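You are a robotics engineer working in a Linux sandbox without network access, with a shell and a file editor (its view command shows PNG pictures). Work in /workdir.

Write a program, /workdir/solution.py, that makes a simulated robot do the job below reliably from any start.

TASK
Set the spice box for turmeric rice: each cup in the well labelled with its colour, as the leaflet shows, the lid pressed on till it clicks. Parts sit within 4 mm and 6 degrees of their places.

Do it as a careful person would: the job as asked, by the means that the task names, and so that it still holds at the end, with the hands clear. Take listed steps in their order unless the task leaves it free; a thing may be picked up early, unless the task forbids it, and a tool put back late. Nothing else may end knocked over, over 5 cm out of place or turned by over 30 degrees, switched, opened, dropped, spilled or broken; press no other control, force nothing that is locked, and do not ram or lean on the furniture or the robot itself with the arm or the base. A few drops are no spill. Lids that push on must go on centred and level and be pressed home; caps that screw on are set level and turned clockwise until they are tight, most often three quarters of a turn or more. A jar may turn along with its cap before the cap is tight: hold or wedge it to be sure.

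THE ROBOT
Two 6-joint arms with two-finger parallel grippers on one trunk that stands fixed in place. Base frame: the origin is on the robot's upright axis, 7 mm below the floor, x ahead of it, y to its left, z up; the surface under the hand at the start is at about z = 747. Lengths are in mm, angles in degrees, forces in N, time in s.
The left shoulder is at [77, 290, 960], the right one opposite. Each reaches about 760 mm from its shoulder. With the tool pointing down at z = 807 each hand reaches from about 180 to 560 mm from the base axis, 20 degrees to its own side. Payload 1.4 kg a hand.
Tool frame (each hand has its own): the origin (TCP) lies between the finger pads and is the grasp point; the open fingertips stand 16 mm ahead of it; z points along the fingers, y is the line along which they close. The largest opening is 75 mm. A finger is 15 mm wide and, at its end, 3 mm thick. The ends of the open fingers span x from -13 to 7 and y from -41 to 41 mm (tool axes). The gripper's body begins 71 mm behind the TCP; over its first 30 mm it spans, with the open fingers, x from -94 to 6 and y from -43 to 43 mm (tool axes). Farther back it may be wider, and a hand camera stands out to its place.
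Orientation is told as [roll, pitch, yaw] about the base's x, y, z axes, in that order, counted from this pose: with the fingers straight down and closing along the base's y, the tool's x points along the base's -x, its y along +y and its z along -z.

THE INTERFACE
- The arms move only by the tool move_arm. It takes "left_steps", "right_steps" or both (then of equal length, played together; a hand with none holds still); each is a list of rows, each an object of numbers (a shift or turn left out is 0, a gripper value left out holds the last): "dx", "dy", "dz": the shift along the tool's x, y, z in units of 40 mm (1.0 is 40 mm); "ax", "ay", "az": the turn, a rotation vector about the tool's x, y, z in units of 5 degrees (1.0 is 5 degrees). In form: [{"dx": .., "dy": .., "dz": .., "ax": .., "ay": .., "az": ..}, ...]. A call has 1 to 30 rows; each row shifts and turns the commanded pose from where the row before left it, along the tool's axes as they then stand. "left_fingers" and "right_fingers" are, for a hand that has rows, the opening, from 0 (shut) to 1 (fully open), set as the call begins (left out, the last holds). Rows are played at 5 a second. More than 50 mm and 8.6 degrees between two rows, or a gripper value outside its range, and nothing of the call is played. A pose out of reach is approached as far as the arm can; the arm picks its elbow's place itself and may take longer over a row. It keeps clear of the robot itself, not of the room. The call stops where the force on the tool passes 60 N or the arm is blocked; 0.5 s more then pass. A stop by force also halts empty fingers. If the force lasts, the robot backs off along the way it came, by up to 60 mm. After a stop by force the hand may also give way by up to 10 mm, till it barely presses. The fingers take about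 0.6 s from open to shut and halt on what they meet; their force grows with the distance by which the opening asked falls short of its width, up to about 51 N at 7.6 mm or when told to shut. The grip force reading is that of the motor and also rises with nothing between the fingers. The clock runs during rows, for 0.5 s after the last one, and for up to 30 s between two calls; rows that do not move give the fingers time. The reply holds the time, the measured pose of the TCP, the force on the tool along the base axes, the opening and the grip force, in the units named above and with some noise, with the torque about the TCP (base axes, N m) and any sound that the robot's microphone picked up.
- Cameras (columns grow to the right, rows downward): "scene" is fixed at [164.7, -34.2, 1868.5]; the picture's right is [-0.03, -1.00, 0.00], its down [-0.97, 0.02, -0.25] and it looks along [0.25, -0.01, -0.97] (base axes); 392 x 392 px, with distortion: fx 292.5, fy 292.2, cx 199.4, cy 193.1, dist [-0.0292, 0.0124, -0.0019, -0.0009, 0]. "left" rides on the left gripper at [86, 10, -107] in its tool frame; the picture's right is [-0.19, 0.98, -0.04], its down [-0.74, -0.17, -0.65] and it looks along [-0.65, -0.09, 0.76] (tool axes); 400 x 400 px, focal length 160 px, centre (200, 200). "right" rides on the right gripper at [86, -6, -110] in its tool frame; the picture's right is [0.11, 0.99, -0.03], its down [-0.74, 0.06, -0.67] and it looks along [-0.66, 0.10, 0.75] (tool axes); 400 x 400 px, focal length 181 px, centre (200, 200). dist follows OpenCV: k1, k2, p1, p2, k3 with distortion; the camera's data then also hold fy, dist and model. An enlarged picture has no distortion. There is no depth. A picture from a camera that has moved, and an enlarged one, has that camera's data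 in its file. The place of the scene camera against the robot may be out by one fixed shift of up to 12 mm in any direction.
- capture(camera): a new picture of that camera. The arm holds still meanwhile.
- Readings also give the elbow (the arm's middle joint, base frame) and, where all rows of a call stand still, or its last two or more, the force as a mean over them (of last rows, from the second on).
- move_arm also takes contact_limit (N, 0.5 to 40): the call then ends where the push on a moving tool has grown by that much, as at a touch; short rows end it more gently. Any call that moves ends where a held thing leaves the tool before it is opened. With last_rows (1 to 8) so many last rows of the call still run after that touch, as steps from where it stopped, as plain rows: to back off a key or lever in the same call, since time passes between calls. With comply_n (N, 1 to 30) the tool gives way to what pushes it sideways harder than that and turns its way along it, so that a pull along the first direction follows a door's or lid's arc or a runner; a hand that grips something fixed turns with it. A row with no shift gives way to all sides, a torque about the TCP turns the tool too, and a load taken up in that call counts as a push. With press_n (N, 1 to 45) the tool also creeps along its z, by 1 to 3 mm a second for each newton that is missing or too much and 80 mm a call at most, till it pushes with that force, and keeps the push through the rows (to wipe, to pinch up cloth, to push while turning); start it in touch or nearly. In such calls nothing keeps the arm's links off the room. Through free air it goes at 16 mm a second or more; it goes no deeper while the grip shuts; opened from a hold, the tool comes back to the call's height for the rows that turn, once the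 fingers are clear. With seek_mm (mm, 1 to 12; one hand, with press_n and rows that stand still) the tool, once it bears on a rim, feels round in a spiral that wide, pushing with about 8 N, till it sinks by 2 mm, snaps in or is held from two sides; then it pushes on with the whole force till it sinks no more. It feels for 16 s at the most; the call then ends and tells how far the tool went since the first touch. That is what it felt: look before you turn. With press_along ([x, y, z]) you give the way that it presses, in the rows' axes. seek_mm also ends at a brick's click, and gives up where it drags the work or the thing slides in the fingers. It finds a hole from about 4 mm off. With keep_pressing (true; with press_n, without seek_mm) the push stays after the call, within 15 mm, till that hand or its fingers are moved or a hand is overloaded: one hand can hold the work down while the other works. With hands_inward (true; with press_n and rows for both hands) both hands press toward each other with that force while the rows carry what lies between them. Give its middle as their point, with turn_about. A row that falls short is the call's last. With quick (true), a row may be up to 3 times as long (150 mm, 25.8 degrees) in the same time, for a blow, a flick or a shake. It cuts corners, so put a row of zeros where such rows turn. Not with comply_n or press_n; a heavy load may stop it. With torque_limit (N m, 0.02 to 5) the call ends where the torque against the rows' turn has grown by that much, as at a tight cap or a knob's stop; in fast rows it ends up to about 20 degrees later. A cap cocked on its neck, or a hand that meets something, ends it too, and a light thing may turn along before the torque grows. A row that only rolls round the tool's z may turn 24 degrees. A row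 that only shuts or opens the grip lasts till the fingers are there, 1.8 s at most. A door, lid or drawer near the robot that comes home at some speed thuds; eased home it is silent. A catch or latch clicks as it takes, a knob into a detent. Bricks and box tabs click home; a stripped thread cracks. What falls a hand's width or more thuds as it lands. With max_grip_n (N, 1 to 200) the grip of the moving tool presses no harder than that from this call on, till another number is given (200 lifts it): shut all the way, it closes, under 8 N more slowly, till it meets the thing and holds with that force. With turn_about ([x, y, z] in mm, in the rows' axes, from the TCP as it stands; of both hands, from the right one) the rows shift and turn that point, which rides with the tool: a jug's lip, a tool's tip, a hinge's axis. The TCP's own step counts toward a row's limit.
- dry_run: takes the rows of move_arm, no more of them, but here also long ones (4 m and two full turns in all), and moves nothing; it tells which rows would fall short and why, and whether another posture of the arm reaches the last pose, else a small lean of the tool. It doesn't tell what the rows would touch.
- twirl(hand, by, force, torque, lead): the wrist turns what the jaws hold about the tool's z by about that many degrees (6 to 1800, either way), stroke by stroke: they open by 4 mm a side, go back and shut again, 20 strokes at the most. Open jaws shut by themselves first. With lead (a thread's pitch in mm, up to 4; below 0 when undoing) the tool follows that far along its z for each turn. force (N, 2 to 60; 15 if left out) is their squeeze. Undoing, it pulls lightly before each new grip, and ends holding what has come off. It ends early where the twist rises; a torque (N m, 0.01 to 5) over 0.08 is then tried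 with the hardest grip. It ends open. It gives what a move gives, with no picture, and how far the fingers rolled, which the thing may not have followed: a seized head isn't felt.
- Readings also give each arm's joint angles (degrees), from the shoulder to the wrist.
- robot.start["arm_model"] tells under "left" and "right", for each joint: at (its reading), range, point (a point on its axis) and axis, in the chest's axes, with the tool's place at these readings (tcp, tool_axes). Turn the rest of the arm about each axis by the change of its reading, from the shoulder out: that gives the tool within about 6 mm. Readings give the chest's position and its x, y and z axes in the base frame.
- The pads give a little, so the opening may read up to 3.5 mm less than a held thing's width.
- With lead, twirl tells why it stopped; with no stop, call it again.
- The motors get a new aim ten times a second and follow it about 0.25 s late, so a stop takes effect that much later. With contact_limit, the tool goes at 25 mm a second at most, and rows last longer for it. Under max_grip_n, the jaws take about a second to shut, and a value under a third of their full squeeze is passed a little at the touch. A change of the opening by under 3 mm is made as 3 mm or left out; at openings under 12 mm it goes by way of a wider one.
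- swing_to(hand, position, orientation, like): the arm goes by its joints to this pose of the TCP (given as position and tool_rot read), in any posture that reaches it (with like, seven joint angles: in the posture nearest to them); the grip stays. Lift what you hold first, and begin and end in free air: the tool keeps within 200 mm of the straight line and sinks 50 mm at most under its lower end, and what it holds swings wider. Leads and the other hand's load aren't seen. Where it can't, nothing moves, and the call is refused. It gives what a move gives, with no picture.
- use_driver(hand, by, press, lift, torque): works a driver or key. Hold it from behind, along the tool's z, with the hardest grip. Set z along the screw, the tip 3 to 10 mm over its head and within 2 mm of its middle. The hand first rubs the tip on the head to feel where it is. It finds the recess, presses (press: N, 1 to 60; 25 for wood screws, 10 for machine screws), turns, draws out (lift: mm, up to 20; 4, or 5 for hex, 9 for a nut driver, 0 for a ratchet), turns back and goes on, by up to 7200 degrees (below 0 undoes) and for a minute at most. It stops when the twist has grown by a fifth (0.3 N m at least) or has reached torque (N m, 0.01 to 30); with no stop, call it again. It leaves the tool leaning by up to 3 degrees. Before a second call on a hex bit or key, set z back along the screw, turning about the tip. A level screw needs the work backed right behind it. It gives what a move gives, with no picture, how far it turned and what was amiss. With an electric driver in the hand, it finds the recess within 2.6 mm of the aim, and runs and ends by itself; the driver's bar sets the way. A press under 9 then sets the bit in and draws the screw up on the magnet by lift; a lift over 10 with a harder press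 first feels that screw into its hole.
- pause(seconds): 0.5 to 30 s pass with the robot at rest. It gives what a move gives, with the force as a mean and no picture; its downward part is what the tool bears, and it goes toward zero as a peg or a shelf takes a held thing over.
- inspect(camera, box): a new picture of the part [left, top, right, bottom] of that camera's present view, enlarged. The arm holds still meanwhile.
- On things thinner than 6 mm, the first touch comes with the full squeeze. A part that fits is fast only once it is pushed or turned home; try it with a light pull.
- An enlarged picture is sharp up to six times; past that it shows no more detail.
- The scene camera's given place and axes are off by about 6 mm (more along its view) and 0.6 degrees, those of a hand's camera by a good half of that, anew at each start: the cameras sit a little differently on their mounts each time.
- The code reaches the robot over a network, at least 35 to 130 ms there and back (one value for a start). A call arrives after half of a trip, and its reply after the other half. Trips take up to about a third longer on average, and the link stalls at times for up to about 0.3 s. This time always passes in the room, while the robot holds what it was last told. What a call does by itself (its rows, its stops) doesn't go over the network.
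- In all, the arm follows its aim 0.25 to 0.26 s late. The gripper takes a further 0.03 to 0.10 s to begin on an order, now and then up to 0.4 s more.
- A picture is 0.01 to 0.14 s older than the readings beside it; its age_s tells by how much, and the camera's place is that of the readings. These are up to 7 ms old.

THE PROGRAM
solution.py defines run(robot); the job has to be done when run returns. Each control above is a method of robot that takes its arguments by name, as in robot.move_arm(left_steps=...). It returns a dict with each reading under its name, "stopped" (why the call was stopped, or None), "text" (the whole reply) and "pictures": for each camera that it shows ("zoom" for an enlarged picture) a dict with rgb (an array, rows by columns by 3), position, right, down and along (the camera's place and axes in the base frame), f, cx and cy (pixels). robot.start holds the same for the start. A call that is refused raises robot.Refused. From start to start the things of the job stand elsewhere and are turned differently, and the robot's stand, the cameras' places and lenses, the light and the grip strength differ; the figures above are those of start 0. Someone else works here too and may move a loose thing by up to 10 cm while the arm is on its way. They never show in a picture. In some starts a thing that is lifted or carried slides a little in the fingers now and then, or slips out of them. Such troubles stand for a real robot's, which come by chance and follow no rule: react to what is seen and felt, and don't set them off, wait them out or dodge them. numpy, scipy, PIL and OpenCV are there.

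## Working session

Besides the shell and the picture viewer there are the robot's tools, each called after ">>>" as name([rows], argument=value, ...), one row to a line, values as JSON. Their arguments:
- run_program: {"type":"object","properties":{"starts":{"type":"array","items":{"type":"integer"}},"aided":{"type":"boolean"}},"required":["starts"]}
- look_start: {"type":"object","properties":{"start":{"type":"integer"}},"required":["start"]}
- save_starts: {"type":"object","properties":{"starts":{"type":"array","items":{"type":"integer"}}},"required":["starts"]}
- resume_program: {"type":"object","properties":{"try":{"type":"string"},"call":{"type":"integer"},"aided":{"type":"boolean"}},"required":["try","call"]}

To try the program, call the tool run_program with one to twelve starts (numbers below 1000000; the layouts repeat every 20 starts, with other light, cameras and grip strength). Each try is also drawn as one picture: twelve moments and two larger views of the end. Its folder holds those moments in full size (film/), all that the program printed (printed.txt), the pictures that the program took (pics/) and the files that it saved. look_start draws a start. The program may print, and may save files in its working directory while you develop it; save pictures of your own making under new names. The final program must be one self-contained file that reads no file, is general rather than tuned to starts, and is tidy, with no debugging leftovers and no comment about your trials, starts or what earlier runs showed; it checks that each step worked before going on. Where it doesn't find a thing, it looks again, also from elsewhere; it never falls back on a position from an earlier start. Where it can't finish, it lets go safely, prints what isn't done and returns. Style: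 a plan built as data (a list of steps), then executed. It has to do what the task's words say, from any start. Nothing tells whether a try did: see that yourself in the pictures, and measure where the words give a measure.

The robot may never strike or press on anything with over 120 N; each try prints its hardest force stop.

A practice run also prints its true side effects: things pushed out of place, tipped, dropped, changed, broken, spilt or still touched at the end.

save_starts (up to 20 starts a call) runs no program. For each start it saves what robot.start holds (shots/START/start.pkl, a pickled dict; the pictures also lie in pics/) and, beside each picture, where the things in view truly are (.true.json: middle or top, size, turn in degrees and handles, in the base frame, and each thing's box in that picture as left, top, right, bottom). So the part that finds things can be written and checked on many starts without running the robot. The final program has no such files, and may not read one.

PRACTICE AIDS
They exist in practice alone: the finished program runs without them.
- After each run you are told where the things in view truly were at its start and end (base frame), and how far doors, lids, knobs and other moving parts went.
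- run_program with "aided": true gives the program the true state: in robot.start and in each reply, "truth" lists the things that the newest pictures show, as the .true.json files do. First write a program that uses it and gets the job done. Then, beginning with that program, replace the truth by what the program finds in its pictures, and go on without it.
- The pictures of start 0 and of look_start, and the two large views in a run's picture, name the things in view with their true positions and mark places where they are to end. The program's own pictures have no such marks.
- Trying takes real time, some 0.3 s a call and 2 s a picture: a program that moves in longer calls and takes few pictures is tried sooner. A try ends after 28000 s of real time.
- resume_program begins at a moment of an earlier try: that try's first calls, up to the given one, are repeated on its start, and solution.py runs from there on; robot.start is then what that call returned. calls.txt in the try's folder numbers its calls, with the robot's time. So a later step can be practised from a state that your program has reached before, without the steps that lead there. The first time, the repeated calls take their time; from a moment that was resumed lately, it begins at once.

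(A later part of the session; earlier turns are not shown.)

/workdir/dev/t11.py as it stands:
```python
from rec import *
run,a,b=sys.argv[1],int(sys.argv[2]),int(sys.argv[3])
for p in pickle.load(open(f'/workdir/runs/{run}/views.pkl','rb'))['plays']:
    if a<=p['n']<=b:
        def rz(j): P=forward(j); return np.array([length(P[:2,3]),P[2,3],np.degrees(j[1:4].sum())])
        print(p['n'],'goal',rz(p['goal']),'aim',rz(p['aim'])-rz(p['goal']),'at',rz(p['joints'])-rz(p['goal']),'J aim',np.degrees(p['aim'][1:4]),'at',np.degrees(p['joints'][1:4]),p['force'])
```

>>> run_program(starts=[8,11], aided=true)

```text
start 8: the program ran to its end; ended at 350 s after 142 calls; force stops 0; side effects: none; picture: runs/015_start8/film.png
truly, at the start (base frame, mm): spice box middle [625.0, 33.0, 766.0], turned -119.0 degrees; turmeric cup middle [467.0, -231.0, 763.0], turned -133.0 degrees; mustard seed cup middle [419.0, -293.0, 763.0], turned 154.0 degrees; urad dal cup middle [661.0, -235.0, 763.0], turned -2.0 degrees; chilli powder cup middle [571.0, -347.0, 763.0], turned 2.0 degrees; curry leaf cup middle [502.0, -335.0, 763.0], turned 152.0 degrees; peanut cup middle [516.0, -166.0, 763.0], turned -30.0 degrees; cumin cup middle [551.0, -243.0, 763.0], turned -45.0 degrees; spice box lid middle [598.0, 344.0, 763.0], turned 39.0 degrees; napkin middle [456.0, -531.0, 763.0], its own corners [[462.0, -513.0, 741.0], [421.0, -625.0, 749.0], [453.0, -650.0, 741.0], [559.0, -437.0, 741.0]], 30% lying open; spice cup tray middle [550.0, -260.0, 747.0], turned -117.0 degrees
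truly, at the end (base frame, mm): spice box middle [625.0, 33.0, 766.0], turned -119.0 degrees; turmeric cup middle [467.0, -231.0, 763.0], turned -133.0 degrees; mustard seed cup middle [419.0, -293.0, 763.0], turned 154.0 degrees; urad dal cup middle [661.0, -235.0, 763.0], turned -2.0 degrees; chilli powder cup middle [571.0, -347.0, 763.0], turned 2.0 degrees; curry leaf cup middle [502.0, -335.0, 763.0], turned 152.0 degrees; peanut cup middle [516.0, -166.0, 763.0], turned -30.0 degrees; cumin cup middle [551.0, -243.0, 763.0], turned -45.0 degrees; spice box lid middle [598.0, 344.0, 763.0], turned 39.0 degrees; spice cup tray middle [550.0, -260.0, 747.0], turned -117.0 degrees; spice box leaflet middle [881.0, -49.0, 873.0], turned -103.0 degrees; napkin middle [456.0, -531.0, 763.0], its own corners [[462.0, -513.0, 741.0], [421.0, -625.0, 749.0], [453.0, -650.0, 741.0], [559.0, -437.0, 741.0]], 30% lying open
430 none      mean [-0.1  -0.19 -0.34  0.   -0.04] sd [0.7  0.48 1.08 0.01 0.08]
430 stat.7    mean [-0.8   0.32 -0.75 -0.02  0.22] sd [0.37 0.41 0.79 0.01 0.13]
430 d1x8      mean [-0.24 -0.01 -0.29  0.   -0.01] sd [0.39 0.28 1.07 0.06 0.19]
430 d1.5x8    mean [-0.03  0.21  0.39 -0.05 -0.03] sd [0.55 0.27 0.42 0.08 0.07]
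430 d2x10     mean [ 0.57 -0.22  0.67 -0.03  0.04] sd [0.42 0.33 0.87 0.06 0.07]
430 d1x6h2    mean [ 0.21 -0.66  1.02 -0.09  0.06] sd [0.58 0.36 0.92 0.06 0.09]
430 d1.4x7h2  mean [-1.02 -0.83  1.22 -0.11  0.11] sd [0.63 0.26 0.73 0.09 0.13]
600 none      mean [-1.69 -1.12 -0.83 -0.13  0.44] sd [1.09 0.39 3.75 0.05 0.47]
600 stat.7    mean [-1.47 -0.49  0.36 -0.    0.19] sd [0.75 0.58 1.95 0.05 0.18]
600 d1x8      mean [-1.47 -0.53  1.64 -0.05  0.06] sd [0.72 0.16 3.15 0.05 0.22]
600 d1.5x8    mean [-1.77  0.13  1.46 -0.06  0.15] sd [0.74 0.32 2.99 0.05 0.32]
600 d2x10     mean [-0.97  0.58  1.17 -0.14  0.09] sd [0.61 0.47 2.06 0.05 0.2 ]
600 d1x6h2    mean [-0.02  0.31  1.91 -0.15  0.04] sd [0.66 0.45 2.24 0.06 0.21]
600 d1.4x7h2  mean [-0.52  0.56 -0.58 -0.23  0.28] sd [0.46 0.25 1.98 0.04 0.21]

start 11: the program ran to its end; ended at 350 s after 142 calls; force stops 0; side effects: none; picture: runs/015_start11/film.png
truly, at the start (base frame, mm): spice box middle [445.0, 179.0, 775.0], turned 151.0 degrees; turmeric cup middle [566.0, -96.0, 771.0], turned 157.0 degrees; mustard seed cup middle [486.0, -13.0, 771.0], turned 69.0 degrees; urad dal cup middle [620.0, -32.0, 771.0], turned 70.0 degrees; chilli powder cup middle [581.0, -199.0, 771.0], turned 1.0 degrees; curry leaf cup middle [662.0, -158.0, 771.0], turned 3.0 degrees; peanut cup middle [483.0, -209.0, 771.0], turned 117.0 degrees; cumin cup middle [495.0, -134.0, 771.0], turned 140.0 degrees; spice box lid middle [414.0, 534.0, 771.0], turned 96.0 degrees; napkin middle [606.0, -373.0, 773.0], its own corners [[603.0, -354.0, 750.0], [619.0, -472.0, 758.0], [659.0, -479.0, 750.0], [653.0, -242.0, 750.0]], 30% lying open
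truly, at the end (base frame, mm): spice box middle [445.0, 179.0, 775.0], turned 151.0 degrees; turmeric cup middle [566.0, -96.0, 771.0], turned 157.0 degrees; mustard seed cup middle [486.0, -13.0, 771.0], turned 69.0 degrees; urad dal cup middle [620.0, -32.0, 771.0], turned 70.0 degrees; chilli powder cup middle [581.0, -199.0, 771.0], turned 1.0 degrees; curry leaf cup middle [662.0, -158.0, 771.0], turned 3.0 degrees; peanut cup middle [483.0, -209.0, 771.0], turned 117.0 degrees; cumin cup middle [495.0, -134.0, 771.0], turned 140.0 degrees; spice box lid middle [414.0, 534.0, 771.0], turned 96.0 degrees; napkin middle [606.0, -373.0, 773.0], its own corners [[603.0, -354.0, 750.0], [619.0, -472.0, 758.0], [659.0, -479.0, 750.0], [653.0, -242.0, 750.0]], 30% lying open; spice cup tray middle [571.0, -104.0, 756.0], turned -83.0 degrees
430 none      mean [ 0.12 -0.93  0.94  0.11 -0.15] sd [0.91 0.51 0.65 0.01 0.08]
430 stat.7    mean [-0.18 -0.62 -0.13  0.1   0.16] sd [0.52 0.34 0.74 0.05 0.18]
430 d1x8      mean [ 0.38 -0.29  0.57 -0.    0.02] sd [0.63 0.35 1.26 0.05 0.15]
430 d1.5x8    mean [ 0.59 -0.43  0.67 -0.01 -0.02] sd [0.46 0.53 0.86 0.07 0.12]
430 d2x10     mean [ 1.15 -0.54  0.68  0.01  0.03] sd [0.2  0.8  0.7  0.08 0.1 ]
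430 d1x6h2    mean [ 0.7  -0.71  2.14  0.   -0.01] sd [0.65 0.44 0.92 0.08 0.14]
430 d1.4x7h2  mean [-0.62 -1.08  2.24 -0.01  0.1 ] sd [0.3  0.31 0.75 0.08 0.1 ]
600 none      mean [-1.27 -0.82  0.82 -0.02  0.15] sd [1.1  0.5  4.06 0.05 0.51]
600 stat.7    mean [-1.05 -0.48  1.51 -0.02  0.2 ] sd [0.78 0.59 2.2  0.03 0.29]
600 d1x8      mean [-1.08 -0.97  1.97  0.03  0.08] sd [0.73 0.41 1.91 0.04 0.16]
600 d1.5x8    mean [-0.81 -0.89  2.17 -0.03  0.04] sd [0.89 0.57 1.89 0.1  0.22]
600 d2x10     mean [-0.21 -0.84  1.88 -0.04  0.06] sd [0.81 0.56 2.69 0.1  0.31]
600 d1x6h2    mean [ 0.82 -0.77  3.01 -0.13 -0.09] sd [0.83 0.46 2.48 0.08 0.18]
600 d1.4x7h2  mean [ 0.59 -0.07  1.88 -0.15  0.05] sd [0.79 0.83 2.03 0.12 0.25]
```

```bash
cd /workdir && grep -n -E 'plan_pull|slide_box|TRUTH spice box ' runs/014_start8/log.txt | cut -c1-120 | head -40; python3 dev/t11.py 014_start8 48 100 | cut -c1-100,150-; grep -E 'find_box \(|fit_box_near' runs/014_start11/log.txt | sed -n '10,24p' | cut -c1-100; grep is_seated runs/014_start17/log.txt | tail -n +8 | head -8
```

```text
64:[72]    plan_pull (3.17, left, [571.4  59.9 783. ], [-54.31  25.49  -0.  ])
69:[79] >> slide_box . left [-54.31  25.49  -0.  ]
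92:[125]       TRUTH spice box [623.0, 33.0, 766.0] tilt 0 yaw -119.0
97:[133]       TRUTH spice box [620.0, 35.0, 766.0] tilt 0 yaw -119.0
111:[160]    slide_box done None
136:[190]    plan_pull (2.97, left, [551.8  63.4 774.8], [-40.55  19.52  -0.  ])
142:[199] >> slide_box . left [-40.55  19.52  -0.  ]
161:[237]       TRUTH spice box [618.0, 36.0, 766.0] tilt 0 yaw -119.0
163:[239]       TRUTH spice box [616.0, 36.0, 766.0] tilt 0 yaw -119.0
168:[247]       TRUTH spice box [613.0, 38.0, 766.0] tilt 0 yaw -119.0
181:[272]    slide_box done None
255:[326]    plan_pull (3.40, left, [555.5  65.5 783.9], [-40.68  19.24  -0.  ])
260:[334] >> slide_box . left [-40.68  19.24  -0.  ]
283:[380]       TRUTH spice box [610.0, 39.0, 766.0] tilt 0 yaw -120.0
286:[382]       TRUTH spice box [608.0, 40.0, 766.0] tilt 0 yaw -120.0
300:[407]    slide_box done None
323:[432]    plan_pull (3.21, left, [541.8  69.7 775.5], [-27.06  12.94  -0.  ])
329:[441] >> slide_box . left [-27.06  12.94  -0.  ]
350:[481]       TRUTH spice box [606.0, 41.0, 766.0] tilt 0 yaw -120.0
353:[485]       TRUTH spice box [604.0, 42.0, 766.0] tilt 0 yaw -120.0
363:[501]       TRUTH spice box [602.0, 43.0, 766.0] tilt 0 yaw -120.0
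366:[504]    slide_box done None
435:[557]    plan_pull (2.91, left, [546.   72.  784.2], [-40.75  19.1   -0.  ])
440:[565] >> slide_box . left [-40.75  19.1   -0.  ]
458:[601]       TRUTH spice box [600.0, 43.0, 766.0] tilt 0 yaw -120.0
471:[621]       TRUTH spice box [596.0, 45.0, 766.0] tilt 0 yaw -121.0
477:[627]       TRUTH spice box [594.0, 45.0, 766.0] tilt 0 yaw -121.0
483:[638]    slide_box done None
506:[663]    plan_pull (2.61, left, [525.2  74.9 776.2], [-27.    13.07  -0.  ])
512:[672] >> slide_box . left [-27.    13.07  -0.  ]
536:[716]       TRUTH spice box [591.0, 47.0, 766.0] tilt 0 yaw -121.0
542:[722]       TRUTH spice box [588.0, 48.0, 766.0] tilt 0 yaw -121.0
551:[735]    slide_box done None
726:[876]    plan_pull (1.96, left, [523.3  87.2 783.2], [-27.1   12.87  -0.  ])
731:[883] >> slide_box . left [-27.1   12.87  -0.  ]
751:[923]       TRUTH spice box [585.0, 49.0, 766.0] tilt 0 yaw -121.0
760:[931]       TRUTH spice box [583.0, 50.0, 766.0] tilt 0 yaw -122.0
771:[943]       TRUTH spice box [581.0, 51.0, 766.0] tilt 0 yaw -122.0
773:[946]    slide_box done None
51 goal [397.72  51.06 165.64] aim [-0.32  0.39 -0.1 ] at [ 1.03 -0.86 -0.02] J aim [25.63 51.29 88.
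63 goal [430.7   16.75 170.47] aim [ 0.31 -0.5   0.1 ] at [ 0.32 -0.15  0.01] J aim [35.27 44.28 91.
73 goal [239.24  24.14 174.64] aim [-1.25 -0.    0.1 ] at [ 0.31 -1.04 -0.13] J aim [-2.72 91.87 85.
74 goal [ 566.09 -113.15  155.7 ] aim [-0.04 -0.84  0.1 ] at [ 1.78  1.95 -0.13] J aim [63.09 26.07 
75 goal [ 566.09 -113.81  155.7 ] aim [-0.69 -2.59  0.26] at [ 1.55  1.51 -0.13] J aim [63.08 26.58 
77 goal [ 565.65 -145.93  155.7 ] aim [-0.88 -2.58  0.26] at [-0.69 -1.27  0.27] J aim [63.56 32.97 
79 goal [ 566.19 -173.11  155.7 ] aim [-1.03 -2.58  0.26] at [0.65 1.31 0.07] J aim [65.31 35.8  54.
80 goal [ 560.91 -173.13  155.7 ] aim [ 0.04  0.84 -0.1 ] at [ 2.44 -1.37 -0.13] J aim [63.1  39.42 
82 goal [ 557.07 -173.15  155.7 ] aim [-2.05  1.89  0.  ] at [-2.44 -1.45  0.58] J aim [61.25 42.77 
84 goal [ 548.55 -173.18  155.7 ] aim [-0.28  2.99 -0.46] at [-0.63 -1.12 -0.12] J aim [58.65 47.68 
86 goal [ 541.87 -173.21  155.7 ] aim [ 0.16  3.83 -0.36] at [ 3.64  1.91 -0.92] J aim [56.97 50.69 
88 goal [ 539.46 -173.22  155.7 ] aim [-2.77  2.31  0.38] at [ 5.61  2.12 -1.12] J aim [56.43 51.91 
90 goal [ 538.95 -173.22  155.7 ] aim [-7.29  0.7   1.28] at [ 5.94  2.22 -1.42] J aim [56.16 52.61 
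92 goal [ 538.88 -173.22  155.7 ] aim [-12.09  -0.87   2.41] at [ 5.69  2.42 -1.52] J aim [56.18 52.
94 goal [ 538.62 -173.23  155.7 ] aim [-16.71  -2.47   3.63] at [ 4.6   3.43 -1.11] J aim [56.29 52.
96 goal [ 536.93 -173.23  155.7 ] aim [-20.49  -4.89   4.52] at [ 5.98  3.43 -1.52] J aim [56.01 53.
98 goal [ 536.4  -173.23  155.7 ] aim [-25.4   -7.11   5.74] at [ 5.13  4.13 -1.12] J aim [56.06 53.
100 goal [ 535.29 -173.24  155.7 ] aim [-29.65  -9.95   6.63] at [ 6.28  4.24 -1.22] J aim [55.88 54]
[22]    fit_box_near box sup 0.93/817 at [441.6 199.1 757. ] lean 2.6
[145]    fit_box_near box sup 0.90/856 at [449.2 168.7 745.3] lean 0.3
[145]    find_box (array([449.23, 168.72, 745.33]), array([445., 179., 750.]))
[275]    fit_box_near box sup 0.87/838 at [449.1 168.1 745.5] lean 0.3
[275]    find_box (array([449.11, 168.15, 745.5 ]), array([445., 179., 750.]))
[369]    fit_box_near box sup 0.36/591 at [764.1 287.5 738.7] lean 6.1
[370]    fit_box_near box sup 0.36/512 at [732.3 151.7 785.3] lean 8.9
[373]    fit_box_near box sup 0.27/614 at [ 506.3 -623.9  762.7] lean 1.6
[374]    fit_box_near box sup 0.28/639 at [ 561.6 -662.   738.5] lean 2.8
[377]    fit_box_near box sup 0.96/284 at [447.2 170.5 745.3] lean 0.2
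[377]    find_box (array([447.23, 170.52, 745.29]), array([445., 179., 750.]))
[477]    fit_box_near box sup 0.80/811 at [449.1 168.3 745.3] lean 0.4
[477]    find_box (array([449.09, 168.32, 745.28]), array([445., 179., 750.]))
[656]    fit_box_near box sup 0.77/680 at [448.4 168.4 746.4] lean 0.2
[656]    find_box (array([448.37, 168.38, 746.4 ]), array([445., 179., 750.]))
[560]    is_seated ('turmeric', False, '[-1.2  3.6  3.6]')
[562]    is_seated ('urad dal', False, '[0.4 2.1 3.7]')
[564]    is_seated ('mustard seed', True, array([-0.26,  1.02,  2.53]))
[566]    is_seated ('curry leaf', False, '[-0.1  3.3  4.6]')
[568]    is_seated ('chilli powder', False, '[-0.6  5.2  4.8]')
[570]    is_seated ('cumin', True, array([0.36, 0.54, 1.44]))
[572]    is_seated ('peanut', True, array([0.4 , 1.69, 2.26]))
[576]    is_seated ('turmeric', False, '[-1.1  3.   3.2]')
```

```bash
cd /workdir && cat build.sh && wc -l src/* && cat src/a_head.py src/b_see.py
```

```text
#!/bin/bash
# build.sh [extra files appended]
cd /workdir; cat src/[a-z]_*.py > dev/sol.py; cat dev/sol.py "$@" > solution.py; python3 -m py_compile solution.py
  117 src/a_head.py
  419 src/b_see.py
  278 src/c_arm.py
  306 src/d_scene.py
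  159 src/e_reach.py
  286 src/f_skills.py
   59 src/g_plan.py
 1624 total
"""Set the spice box: seven cups into their labelled wells, then the lid pressed on till it clicks.

The hand cameras do all the finding. Drawings of the parts are fitted to the edges in their
pictures, the box serves as a gauge for the arms' joint offsets, and every grasp and every
insertion is steered by where the parts are seen to be just then. Lengths are in mm.
"""
from collections import namedtuple
from functools import partial

import cv2
import numpy as np
from scipy.optimize import least_squares, linear_sum_assignment
from scipy.spatial.transform import Rotation

# The leaflet's panels 2 to 5.
LEAFLET = (("turmeric",), ("urad dal", "mustard seed"), ("curry leaf", "chilli powder"),
           ("cumin", "peanut"))
SPICES = [spice for panel in LEAFLET for spice in panel]

# Colours against a neutral surface beside them: log(red/green), log(green/blue), log(brightness).
LABEL_COLOURS = {
    "turmeric": (0.26, 1.05, -0.33), "urad dal": (-0.07, 0.0, 0.58), "mustard seed": (0.0, -0.04, -0.8),
    "curry leaf": (-0.52, 0.56, -0.46), "chilli powder": (1.0, -0.2, -0.77),
    "cumin": (0.16, 0.28, -0.84), "peanut": (0.34, 0.03, -0.33)}
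SPICE_COLOURS = {
    "turmeric": (0.3, 1.9, 0.0), "urad dal": (0.0, 0.1, 0.0), "mustard seed": (0.1, 0.0, -1.6),
    "curry leaf": (-0.8, 0.9, -0.9), "chilli powder": (1.5, 0.1, -0.5),
    "cumin": (0.35, 0.6, -0.9), "peanut": (0.65, 0.2, -0.5)}

# The parts' proportions, heights from each part's foot. Their common size is measured.
BOX_R, BOX_INNER_R, BOX_H, DECK_H, FLOOR_H = 103.0, 95.0, 50.0, 25.0, 12.0
WELL_R, WELL_PITCH, LABEL_R, LABEL_BORDER_R = 24.9, 63.6, 20.2, 23.8
CUP_R, CUP_INNER_R, CUP_H = 24.0, 22.8, 34.6
LID_R, LID_INNER_R, LIP_H, LID_H, KNOB_R, KNOB_H = 103.0, 85.0, 5.5, 13.5, 15.0, 43.5
WELLS = np.array([[WELL_PITCH * np.cos(a), WELL_PITCH * np.sin(a), FLOOR_H]
                  for a in np.radians(np.arange(0, 360, 60))] + [[0.0, 0.0, FLOOR_H]])

ROUGH_TABLE_Z = 745.0
UP = np.array([0.0, 0.0, 1.0])


class Trouble(Exception):
    """A step did not work out."""


# ---------------------------------------------------------------- poses (4 x 4 matrices)

def frame(position=(0, 0, 0), turn=(0, 0, 0)):
    """The pose at a position, turned by a rotation vector in radians."""
    pose = np.eye(4)
    pose[:3, :3] = Rotation.from_rotvec(turn).as_matrix()
    pose[:3, 3] = position
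    return pose


def apply(pose, points):
    return np.asarray(points, float) @ pose[:3, :3].T + pose[:3, 3]


def inverse(pose):
    return np.linalg.inv(pose)


def shifted(pose, shift):
    moved = pose.copy()
    moved[..., :3, 3] += shift
    return moved


def at_height(pose, z):
    moved = pose.copy()
    moved[..., 2, 3] = z
    return moved


def turn_between(first, second):
    """The rotation vector, in base axes, that turns the first pose into the second."""
    return Rotation.from_matrix(second[:3, :3] @ first[:3, :3].T).as_rotvec()


def lean_of(pose):
    """Degrees between a pose's z axis and the upright."""
    return np.degrees(np.arccos(np.clip(pose[2, 2], -1, 1)))


def length(vectors):
    return np.linalg.norm(vectors, axis=-1)


def unit(vectors):
    return vectors / np.maximum(length(vectors), 1e-9)[..., None]


def level(heading):
    """The level unit vector with this heading in radians."""
    return np.stack([np.cos(heading), np.sin(heading), np.zeros_like(heading)], axis=-1)


def wrapped(angle):
    return (angle + np.pi) % (2 * np.pi) - np.pi


def from_axes(position, x, z):
    pose = np.zeros(x.shape[:-1] + (4, 4))
    pose[..., :3, :3] = np.stack([x, np.cross(z, x), z], axis=-1)
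    pose[..., :3, 3] = position
    pose[..., 3, 3] = 1
    return pose


def tool_pose(position, heading, tilt):
    """Tool poses with level jaws and the fingers tilted from straight down toward a heading."""
    heading, tilt = np.broadcast_arrays(np.asarray(heading, float), np.asarray(tilt, float))
    ahead, sin, cos = level(heading), np.sin(tilt)[..., None], np.cos(tilt)[..., None]
    return from_axes(position, -cos * ahead - sin * UP, sin * ahead - cos * UP)


# ---------------------------------------------------------------- pictures

class View:
    """One picture of a hand camera, with the pose that the camera had."""

    def __init__(self, picture, camera, tool, opening):
        self.rgb = np.asarray(picture["rgb"], np.float32)
        self.size = self.rgb.shape[0]
        self.focal, self.centre = picture["f"], np.array([picture["cx"], picture["cy"]])
        self.camera, self.eye, self.tool, self.opening = camera, camera[:3, 3], tool, opening
        self.log = np.log(cv2.GaussianBlur(self.rgb, (0, 0), 0.7) + 12)
        self.open = np.ones(self.rgb.shape[:2], np.float32)
        for corners in gripper_hulls(opening):
            pixels = np.clip(self.project(apply(tool, corners)), -2e4, 2e4).astype(np.int32)
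            cv2.fillConvexPoly(self.open, cv2.convexHull(pixels), 0)

    def local(self, points):
        local = (points - self.eye) @ self.camera[:3, :3]
        local[..., 2] = np.maximum(local[..., 2], 1.0)
        return local

    def project(self, points):
        local = self.local(points)
        return self.centre + self.focal * local[..., :2] / local[..., 2:]

    def shows(self, points):
        """Which points lie in the picture and are not behind the hand's own gripper."""
        pixels = self.project(points)
        inside = ((pixels > 3) & (pixels < self.size - 3)).all(axis=-1)
        index = np.clip(pixels, 0, self.size - 1).astype(int)
        in_hand = (np.abs(apply(inverse(self.tool), points)) < (35, self.opening / 2 + 3, 30)).all(axis=-1)
        return inside & (in_hand | (self.open[index[..., 1], index[..., 0]] > 0))

    def colours(self, points, blur=1.0):
        """The colours at those of the points that are in the picture."""
        index = self.project(points)[self.shows(points)].astype(int)
        return cv2.GaussianBlur(self.rgb, (0, 0), blur)[index[:, 1], index[:, 0]]


def gripper_hulls(opening):
    """Corners, in the tool frame, of convex pieces that cover the fingers and the body."""
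    sections = [(19, -5, 5), (-7, -22, 11), (-45, -55, 25), (-75, -94, 34)]
    hulls = [[(x, y, z) for x in (8, -94) for y in (-55, 55) for z in (-60, -150)]]
    for side in (-1, 1):
        for pair in zip(sections, sections[1:]):
            hulls.append([(x, side * (opening / 2 + y), z) for z, back, thickness in pair
                          for x in (8, back) for y in (-1, thickness)])
    return hulls


def sample(image, pixels):
    grid = (pixels - 0.5).astype(np.float32)
    return cv2.remap(image, grid[..., 0], grid[..., 1], cv2.INTER_CUBIC,
                     borderMode=cv2.BORDER_REPLICATE)


def tint(colour, neutral):
    """A colour against a neutral one, in the terms of LABEL_COLOURS and SPICE_COLOURS."""
    red, green, blue = (colour / neutral) + 0.03
    return np.log([red / green, green / blue, (red + green + blue) / 3])


def mismatch(seen, palette):
    """How far a tint is from each spice's colour."""
    return length((seen - np.array([palette[spice] for spice in SPICES])) * (1.0, 0.7, 0.45))


# ---------------------------------------------------------------- drawings of the parts
# An edge sample is a row: point, tangent, outward direction, the weights of the log colour
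# channels that rise outward across it (all zero: any change counts), and curvature.

ANY, TO_PALE, TO_WOOD = np.zeros(3), np.array([0.0, 0.3, 0.7]), np.array([1.5, -1.5, 0.0])
Tube = namedtuple("Tube", "pose inner outer bottom top")


def circle(centre, radius, count, rise=ANY):
    outward = level((np.arange(count) + 0.5) * 2 * np.pi / count)
    return np.hstack([centre + radius * outward, np.cross(UP, outward), outward,
                      np.tile(np.r_[rise, 1 / radius], (count, 1))])


def disc(centre, radius):
    return np.vstack([circle(centre, radius * k / 6, 8 * k)[:, :3] for k in range(1, 7)])


def facing(edges, eye):
    return ((eye - edges[:, :3]) * edges[:, 6:9]).sum(axis=1) > 0


def near_side(edges, eye):
    return edges[facing(edges, eye)]


def far_side(edges, eye):
    return edges[~facing(edges, eye)]


def hidden(points, eye, tubes):
    """Which points have one of the tubes between them and the eye."""
    blocked = np.zeros(len(points), bool)
    for tube in tubes:
        into = inverse(tube.pose)
        start = apply(into, points)
        ray = apply(into, eye) - start
        rise = np.where(np.abs(ray[:, 2]) < 1e-6, 1e-6, ray[:, 2])
        ends = np.clip([(tube.bottom - start[:, 2]) / rise, (tube.top - start[:, 2]) / rise], 0, 1)
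        first, last = ends.min(axis=0), ends.max(axis=0)
        nearest = -(start[:, :2] * ray[:, :2]).sum(axis=1) / (length(ray[:, :2]) ** 2 + 1e-9)
        radii = np.array([length(start[:, :2] + t[:, None] * ray[:, :2])
                          for t in (first, last, np.clip(nearest, first, last))])
        blocked |= (last > first) & (radii[2] < tube.outer) & (radii.max(axis=0) > tube.inner)
    return blocked


def well_wall(well):
    return Tube(frame(well), WELL_R - 0.8, 1e4, 1.0, DECK_H - FLOOR_H)


BOX_WALL = Tube(frame(), BOX_INNER_R - 1.5, BOX_R, 0.0, BOX_H)


def shell_outline(eye):
    """The edges of the box that look the same however it is turned."""
    return np.vstack([far_side(circle((BOX_H - 0.8) * UP, BOX_R, 160, -TO_WOOD), eye),
                      near_side(circle(3.5 * UP, BOX_R, 120, -TO_WOOD), eye),
                      circle(BOX_H * UP, BOX_INNER_R, 160)])


def cup_tube(pose, size=1.0, less=0.0):
    return Tube(pose, -1e3, CUP_R * size - less, 0.0, CUP_H * size - less)


def lid_tubes(pose, size):
    return [Tube(pose, LID_INNER_R * size - 1, LID_R * size + 1, 0.0, LID_H * size + 1),
            Tube(pose, -1e3, KNOB_R * size + 1, LIP_H * size, KNOB_H * size)]


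def inside_outline(eye, feet):
    """The edges in the box: the rims of cups that stand at these feet, and the other wells."""
    parts = [rim_outline(eye, foot) for foot in feet]
    for well in (well for well in WELLS if all(length(well - foot) > WELL_R for foot in feet)):
        label = np.vstack([circle(well, LABEL_R, 32, TO_PALE),
                           circle(well, LABEL_BORDER_R, 32, -TO_PALE)])
        border = np.tile(label[32:, :3], (2, 1))
        parts += [label[~hidden(border, eye, [well_wall(well)])],
                  circle(well + (DECK_H - FLOOR_H) * UP, WELL_R, 48)]
    edges = np.vstack(parts)
    cover = [BOX_WALL] + [cup_tube(frame(foot), less=0.1) for foot in feet]
    return edges[~hidden(edges[:, :3], eye, cover)]


def box_outline(eye, feet):
    return np.vstack([shell_outline(eye), inside_outline(eye, feet)])


def rim_outline(eye, foot):
    top = foot + CUP_H * UP
    return np.vstack([circle(top, CUP_INNER_R, 48, TO_PALE), far_side(circle(top, CUP_R, 24, -TO_PALE), eye)])


def cup_outline(eye):
    parts = [circle(CUP_H * UP, CUP_INNER_R, 72, TO_PALE), circle(CUP_H * UP, CUP_R, 72),
             near_side(circle(2.5 * UP, CUP_R, 60), eye)]
    spread = np.arccos(CUP_R / max(length(eye[:2]), CUP_R))
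    for outward in level(np.arctan2(eye[1], eye[0]) + np.array([-spread, spread])):
        parts.append([np.r_[CUP_R * outward + z * UP, UP, outward, ANY, 0.0]
                      for z in np.linspace(3, CUP_H - 3, 8)])
    return np.vstack(parts)


def lid_outline(eye):
    return np.vstack([far_side(circle((LID_H - 0.8) * UP, LID_R, 160, -TO_WOOD), eye),
                      near_side(circle(LIP_H * UP, LID_R, 160, -TO_WOOD), eye),
                      circle(LID_H * UP, LID_INNER_R, 160, np.array([0.8, 0.0, 0.0]))])


# ---------------------------------------------------------------- fitting a drawing to pictures

Fit = namedtuple("Fit", "pose support count")
Edges = namedtuple("Edges", "points stretches normals rises")


class Drawing:
    """A part's outline at a given size, with the tubes that may hide some of it."""

    def __init__(self, outline, size, cover=()):
        self.outline, self.size, self.cover = outline, size, cover
        self.lenience = 0.8 if outline is cup_outline else 1.3

    def edges(self, pose, view):
        """The edge samples that the view would show with the part at this pose."""
        rows = self.outline(apply(inverse(pose), view.eye) / self.size)
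        points = apply(pose, rows[:, :3] * self.size)
        pixels = view.project(points)
        keep = view.shows(points) & ~hidden(points, view.eye, self.cover)
        rows, points, pixels = rows[keep], points[keep], pixels[keep]
        along, outward = (view.project(points + 0.1 * rows[:, k:k + 3] @ pose[:3, :3].T) - pixels
                          for k in (3, 6))
        normals = unit(along[:, ::-1] * (1, -1))
        normals *= np.where((normals * outward).sum(axis=1) < 0, -1, 1)[:, None]
        runs = (np.maximum(view.local(points)[:, 2:] / view.focal, 0.5) * np.arange(-4, 5))[..., None]
        arcs = runs * rows[:, None, 3:6] - runs ** 2 / 2 * rows[:, None, 12:] * rows[:, None, 6:9]
        return Edges(points, view.project(points[:, None] + arcs @ pose[:3, :3].T), normals, rows[:, 9:12])

    def agreement(self, pose, view, shifts=np.zeros((1, 2)), blur=1.0):
        """How well the picture's edges run along the outline, for each shift of it in the picture."""
        edges = self.edges(pose, view)
        if len(edges.points) < 10:
            return np.zeros(len(shifts))
        image = cv2.GaussianBlur(view.log, (0, 0), blur)
        pixels, step = edges.stretches[:, 4:5] + shifts, blur * edges.normals[:, None]
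        across, along = (sample(image, pixels + way) - sample(image, pixels - way)
                         for way in (step, step[..., ::-1] * (1, -1)))
        right_way = np.where(strength(across, edges.rises) > 0, 1.0, 0.3)
        across, along = length(across) ** 2, length(along) ** 2
        return (right_way * (across - along) / (across + along + 0.04 ** 2)).mean(axis=0)

    def slide(self, pose, view, reach):
        """The pose shifted across the line of sight, by up to reach, to where it fits best."""
        mm_per_pixel = max(view.local(pose[:3, 3])[2], 80) / view.focal
        step = max(1.0, reach / mm_per_pixel / 18)
        ticks = np.arange(-18, 19) * step
        shifts = np.stack(np.meshgrid(ticks, ticks), axis=-1).reshape(-1, 2)
        shifts = shifts[length(shifts) * mm_per_pixel <= reach]
        best = shifts[self.agreement(pose, view, shifts, max(1.0, 0.7 * step)).argmax()]
        return shifted(pose, view.camera[:3, :2] @ best * mm_per_pixel)

    def matches(self, pose, view, slack):
        """Rows of point, pixels per mm across its edge, offset of the edge found, weight, spread."""
        edges = self.edges(pose, view)
        if not len(edges.points):
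            return np.zeros((0, 9))
        local = view.local(edges.points)
        spread = np.clip(slack * view.focal / local[:, 2], 0.9, 14)
        ticks = np.arange(-2.5 * spread.max() - 1, 2.5 * spread.max() + 1.1, 0.5)
        across = edges.normals[:, None] * ticks[:, None]
        profiles = np.array([sample(view.log, edges.stretches[:, k, None] + across) for k in range(9)])
        changes = profiles[:, :, 2:] - profiles[:, :, :-2]
        slope = strength(changes.mean(axis=0), edges.rises)
        before, here, after, ticks = slope[:, :-2], slope[:, 1:-1], slope[:, 2:], ticks[2:-2]
        clarity = here / (0.6 * length(changes.std(axis=0))[:, 1:-1] + 0.003)
        weights = np.clip((clarity - 0.6) / 1.2, 0, 1) * ((here > before) & (here >= after))
        merit = weights * np.clip(here, 0.02, 0.15) ** 0.5 * np.exp(-0.5 * (ticks / spread[:, None]) ** 2)
        best = np.arange(len(merit)), merit.argmax(axis=1)
        bend = np.minimum(before[best] - 2 * here[best] + after[best], -1e-6)
        offset = ticks[best[1]] + np.clip(0.25 * (before[best] - after[best]) / bend, -0.5, 0.5)
        weight = weights[best]
        sideways = -(edges.normals * local[:, :2]).sum(axis=1, keepdims=True) / local[:, 2:]
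        gain = np.hstack([edges.normals, sideways]) * view.focal / local[:, 2:]
        return np.column_stack([edges.points, gain @ view.camera[:3, :3].T, offset, weight, spread])

    def fit(self, guess, view, slack=3.0, trust_mm=15.0, trust_deg=3.0):
        """The pose near the guess that lays the outline on the edges of the picture."""
        pose, found = guess, np.zeros((0, 9))
        prior = np.r_[np.ones(3) / trust_mm, np.ones(3) / np.radians(trust_deg)] ** 2
        for tolerance in np.r_[slack, np.geomspace(slack, 0.35, 8)]:
            found = self.matches(pose, view, tolerance)
            if len(found) < 20:
                return Fit(guess, 0.0, 0)
            gain, (offset, weight, spread) = found[:, 3:6], found[:, 6:].T
            jacobian = np.hstack([gain, np.cross(found[:, :3] - pose[:3, 3], gain)])
            strayed = np.r_[pose[:3, 3] - guess[:3, 3], turn_between(guess, pose)]
            step = np.zeros(6)
            for _ in range(5):
                say = weight ** 2 / (spread ** 2 + 4 * (offset - jacobian @ step) ** 2)
                step = np.linalg.solve((jacobian.T * say) @ jacobian + np.diag(prior),
                                       jacobian.T @ (say * offset) - prior * strayed)
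            pose = frame(pose[:3, 3] + step[:3], step[3:]) @ shifted(pose, -pose[:3, 3])
        on_edge = (np.abs(found[:, 6]) < self.lenience * found[:, 8]) * np.minimum(2 * found[:, 7], 1)
        return Fit(pose, on_edge.mean(), len(found))

    def locate(self, guess, view, reach, trust_deg=3.0):
        """The best fit of a part that may be up to reach away from the guess."""
        slid = self.slide(guess, view, reach)
        ray = slid[:3, 3] - view.eye
        on_its_level = shifted(slid, ray * (guess - slid)[2, 3] / ray[2])
        starts = [guess, slid] + [shifted(on_its_level, k * reach * unit(ray)) for k in (-0.4, 0, 0.4)]
        return best_of(self.fit(start, view, 2.5, 15.0, trust_deg) for start in starts)


def strength(change, rises):
    signed = (change * rises[:, None]).sum(axis=-1)
    return np.where(rises.any(axis=1)[:, None], signed, 0.6 * length(change))


def best_of(fits):
    return max(fits, key=lambda fit: fit.support, default=Fit(None, 0.0, 0))


# ---------------------------------------------------------------- searching a picture

def table_grid(z, cell):
    """Points that cover the working area at one height."""
    x, y = np.meshgrid(np.arange(200, 860, cell), np.arange(-760, 760, cell), indexing="ij")
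    return np.stack([x, y, np.full(x.shape, z)], axis=-1).astype(float)


def hues_from_above(view, grid):
    """Hue at each grid point less the table's, which is the prevailing green, and where it shows."""
    pixels = view.project(grid)
    shown = view.shows(grid)
    log = np.log(np.maximum(sample(cv2.GaussianBlur(view.rgb, (0, 0), 1.2), pixels), 0) + 2)
    hue = log[..., :2] - log[..., 1:]
    if shown.sum() < 100:
        return hue, np.zeros_like(shown)
    greenest = hue[shown][hue[shown][:, 0] <= np.percentile(hue[shown][:, 0], 45)]
    return hue - np.median(greenest, axis=0), shown


def ring_kernel(inner, outer, cell):
    """A kernel that averages over a ring, and each of its cells' angle."""
    ticks = np.arange(-int(outer / cell) - 1, int(outer / cell) + 2) * cell
    x, y = np.meshgrid(ticks, ticks, indexing="ij")
    ring = np.clip(np.minimum(np.hypot(x, y) - inner, outer - np.hypot(x, y)) / cell + 0.5, 0, 1)
    return (ring / ring.sum()).astype(np.float32), np.arctan2(y, x)


def correlate(image, kernel):
    return cv2.filter2D(image.astype(np.float32), -1, kernel.astype(np.float32),
                        borderType=cv2.BORDER_CONSTANT)


def peaks(score, grid, least, apart, most):
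    """The best-scoring grid points, best first."""
    score, found = score.copy(), []
    while len(found) < most and score.max() > least:
        found.append(grid[np.unravel_index(score.argmax(), score.shape)])
        score[length(grid - found[-1]) < apart] = least
    return found


def wooden_rounds(view, z, hollow):
    """Likely middles of the lid (a wooden ring with table inside) or of the box (no table inside)."""
    grid = table_grid(z, 4)
    hue, shown = hues_from_above(view, grid)

    def share(mask, inner, outer):
        return correlate(mask, ring_kernel(inner, outer, 4)[0])

    scores = []
    for redder in (0.25, 0.36, 0.52):
        wood = np.clip(3 * (hue[..., 0] / redder - 0.85), 0, 1) * shown
        inside = ((length(hue) < 0.55 * redder) == hollow) * shown
        scores += [share(wood, 85 * k, 103 * k) * share(inside, 25 * k, 78 * k)
                   * (1 - share(wood, 112 * k, 135 * k)) for k in (0.85, 0.95, 1.05, 1.15)]
    return peaks(np.max(scores, axis=0), grid, 0.3, 110, 2)


def small_rounds(view, z, size):
    """Likely middles of cup rims: places ringed by edges that all face them."""
    cell = 1.25
    grid = table_grid(z, cell)
    pixels = view.project(grid)
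    above = cv2.GaussianBlur(sample(view.log, pixels), (0, 0), 0.6)
    along_x, along_y = np.gradient(above, axis=(0, 1))
    weight = view.shows(grid) / ((along_x ** 2 + along_y ** 2).sum(axis=-1) + 0.004)
    straight = (along_x ** 2 - along_y ** 2).sum(axis=-1) * weight
    slanted = 2 * (along_x * along_y).sum(axis=-1) * weight
    scores = []
    for radius in CUP_INNER_R * size * np.array([0.94, 1.0, 1.06]):
        ring, angle = ring_kernel(radius - 1.6, radius + 1.6, cell)
        scores.append(correlate(straight, ring * np.cos(2 * angle))
                      + correlate(slanted, ring * np.sin(2 * angle)))
    return peaks(np.max(scores, axis=0), grid, 0.33, 1.5 * CUP_R * size, 16)


def bare_table(view, z, cell):
    """Which cells of the table's grid this view shows as bare table."""
    hue, shown = hues_from_above(view, table_grid(z, cell))
    return shown & (length(hue) < 0.15)


def fit_round(drawing, view, top_middle, height):
    """Fit a large round part from no more than a rough idea of where its top is."""
    guesses = [frame(view.eye + (top_middle - view.eye) * farther - height * drawing.size * UP)
               for farther in (0.88, 0.96, 1.04, 1.13)]
    return best_of(drawing.fit(drawing.slide(guess, view, 45), view, 8, 40, 5) for guess in guesses)


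def fit_unknown_box(view, top_middle, size, feet, cover):
    """Fit the box, however it is turned."""
    pose = fit_round(Drawing(shell_outline, size, cover), view, top_middle, BOX_H).pose
    inside, whole = (Drawing(partial(outline, feet=feet), size, cover)
                     for outline in (inside_outline, box_outline))
    angles = np.radians(np.arange(0, 360 if len(feet) else 60, 2))
    turned = [pose @ frame(turn=angle * UP) for angle in angles]
    turned.sort(key=lambda guess: -inside.agreement(guess, view, blur=1.5)[0])
    return best_of(whole.fit(guess, view, 4) for guess in turned[:3])


def label_tints(view, box, size):
    """The tint of each well's label against the labels' white borders."""
    eye = apply(inverse(box), view.eye) / size
    faces, borders = [], []
    for well in WELLS:
        for points, into in ((disc(well, LABEL_R - 2), faces),
                             (circle(well, LABEL_R + 1.8, 48)[:, :3], borders)):
            points = points[~hidden(points, eye, [well_wall(well), BOX_WALL])]
            into.append(view.colours(apply(box, points * size), 0.5))
    if min(len(face) for face in faces) < 15:
        return None
    white = np.vstack(borders).mean(axis=0)
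    return [tint(np.median(face, axis=0), white) for face in faces]


def spice_tint(view, cup, size, cover=()):
    """The tint of what is in a cup against the cup's steel."""
    eye = apply(inverse(cup), view.eye) / size
    filling = disc((CUP_H - 2) * UP, 0.7 * CUP_R)
    wall = apply(cup, size * np.vstack([near_side(circle(z * UP, CUP_R, 48), eye)[:, :3]
                                        for z in CUP_H - np.array([2, 5, 8, 11])]))
    rim = apply(cup, size * circle(CUP_H * UP, CUP_R - 0.5, 24)[:, :3])
    spice = view.colours(apply(cup, size * filling))
    steel = view.colours(np.vstack([wall[~hidden(wall, view.eye, cover)], rim]))
    if len(spice) < 40 or len(steel) < 10:
        return None
    return tint(spice.mean(axis=0), np.maximum(np.median(steel, axis=0), 1))
```

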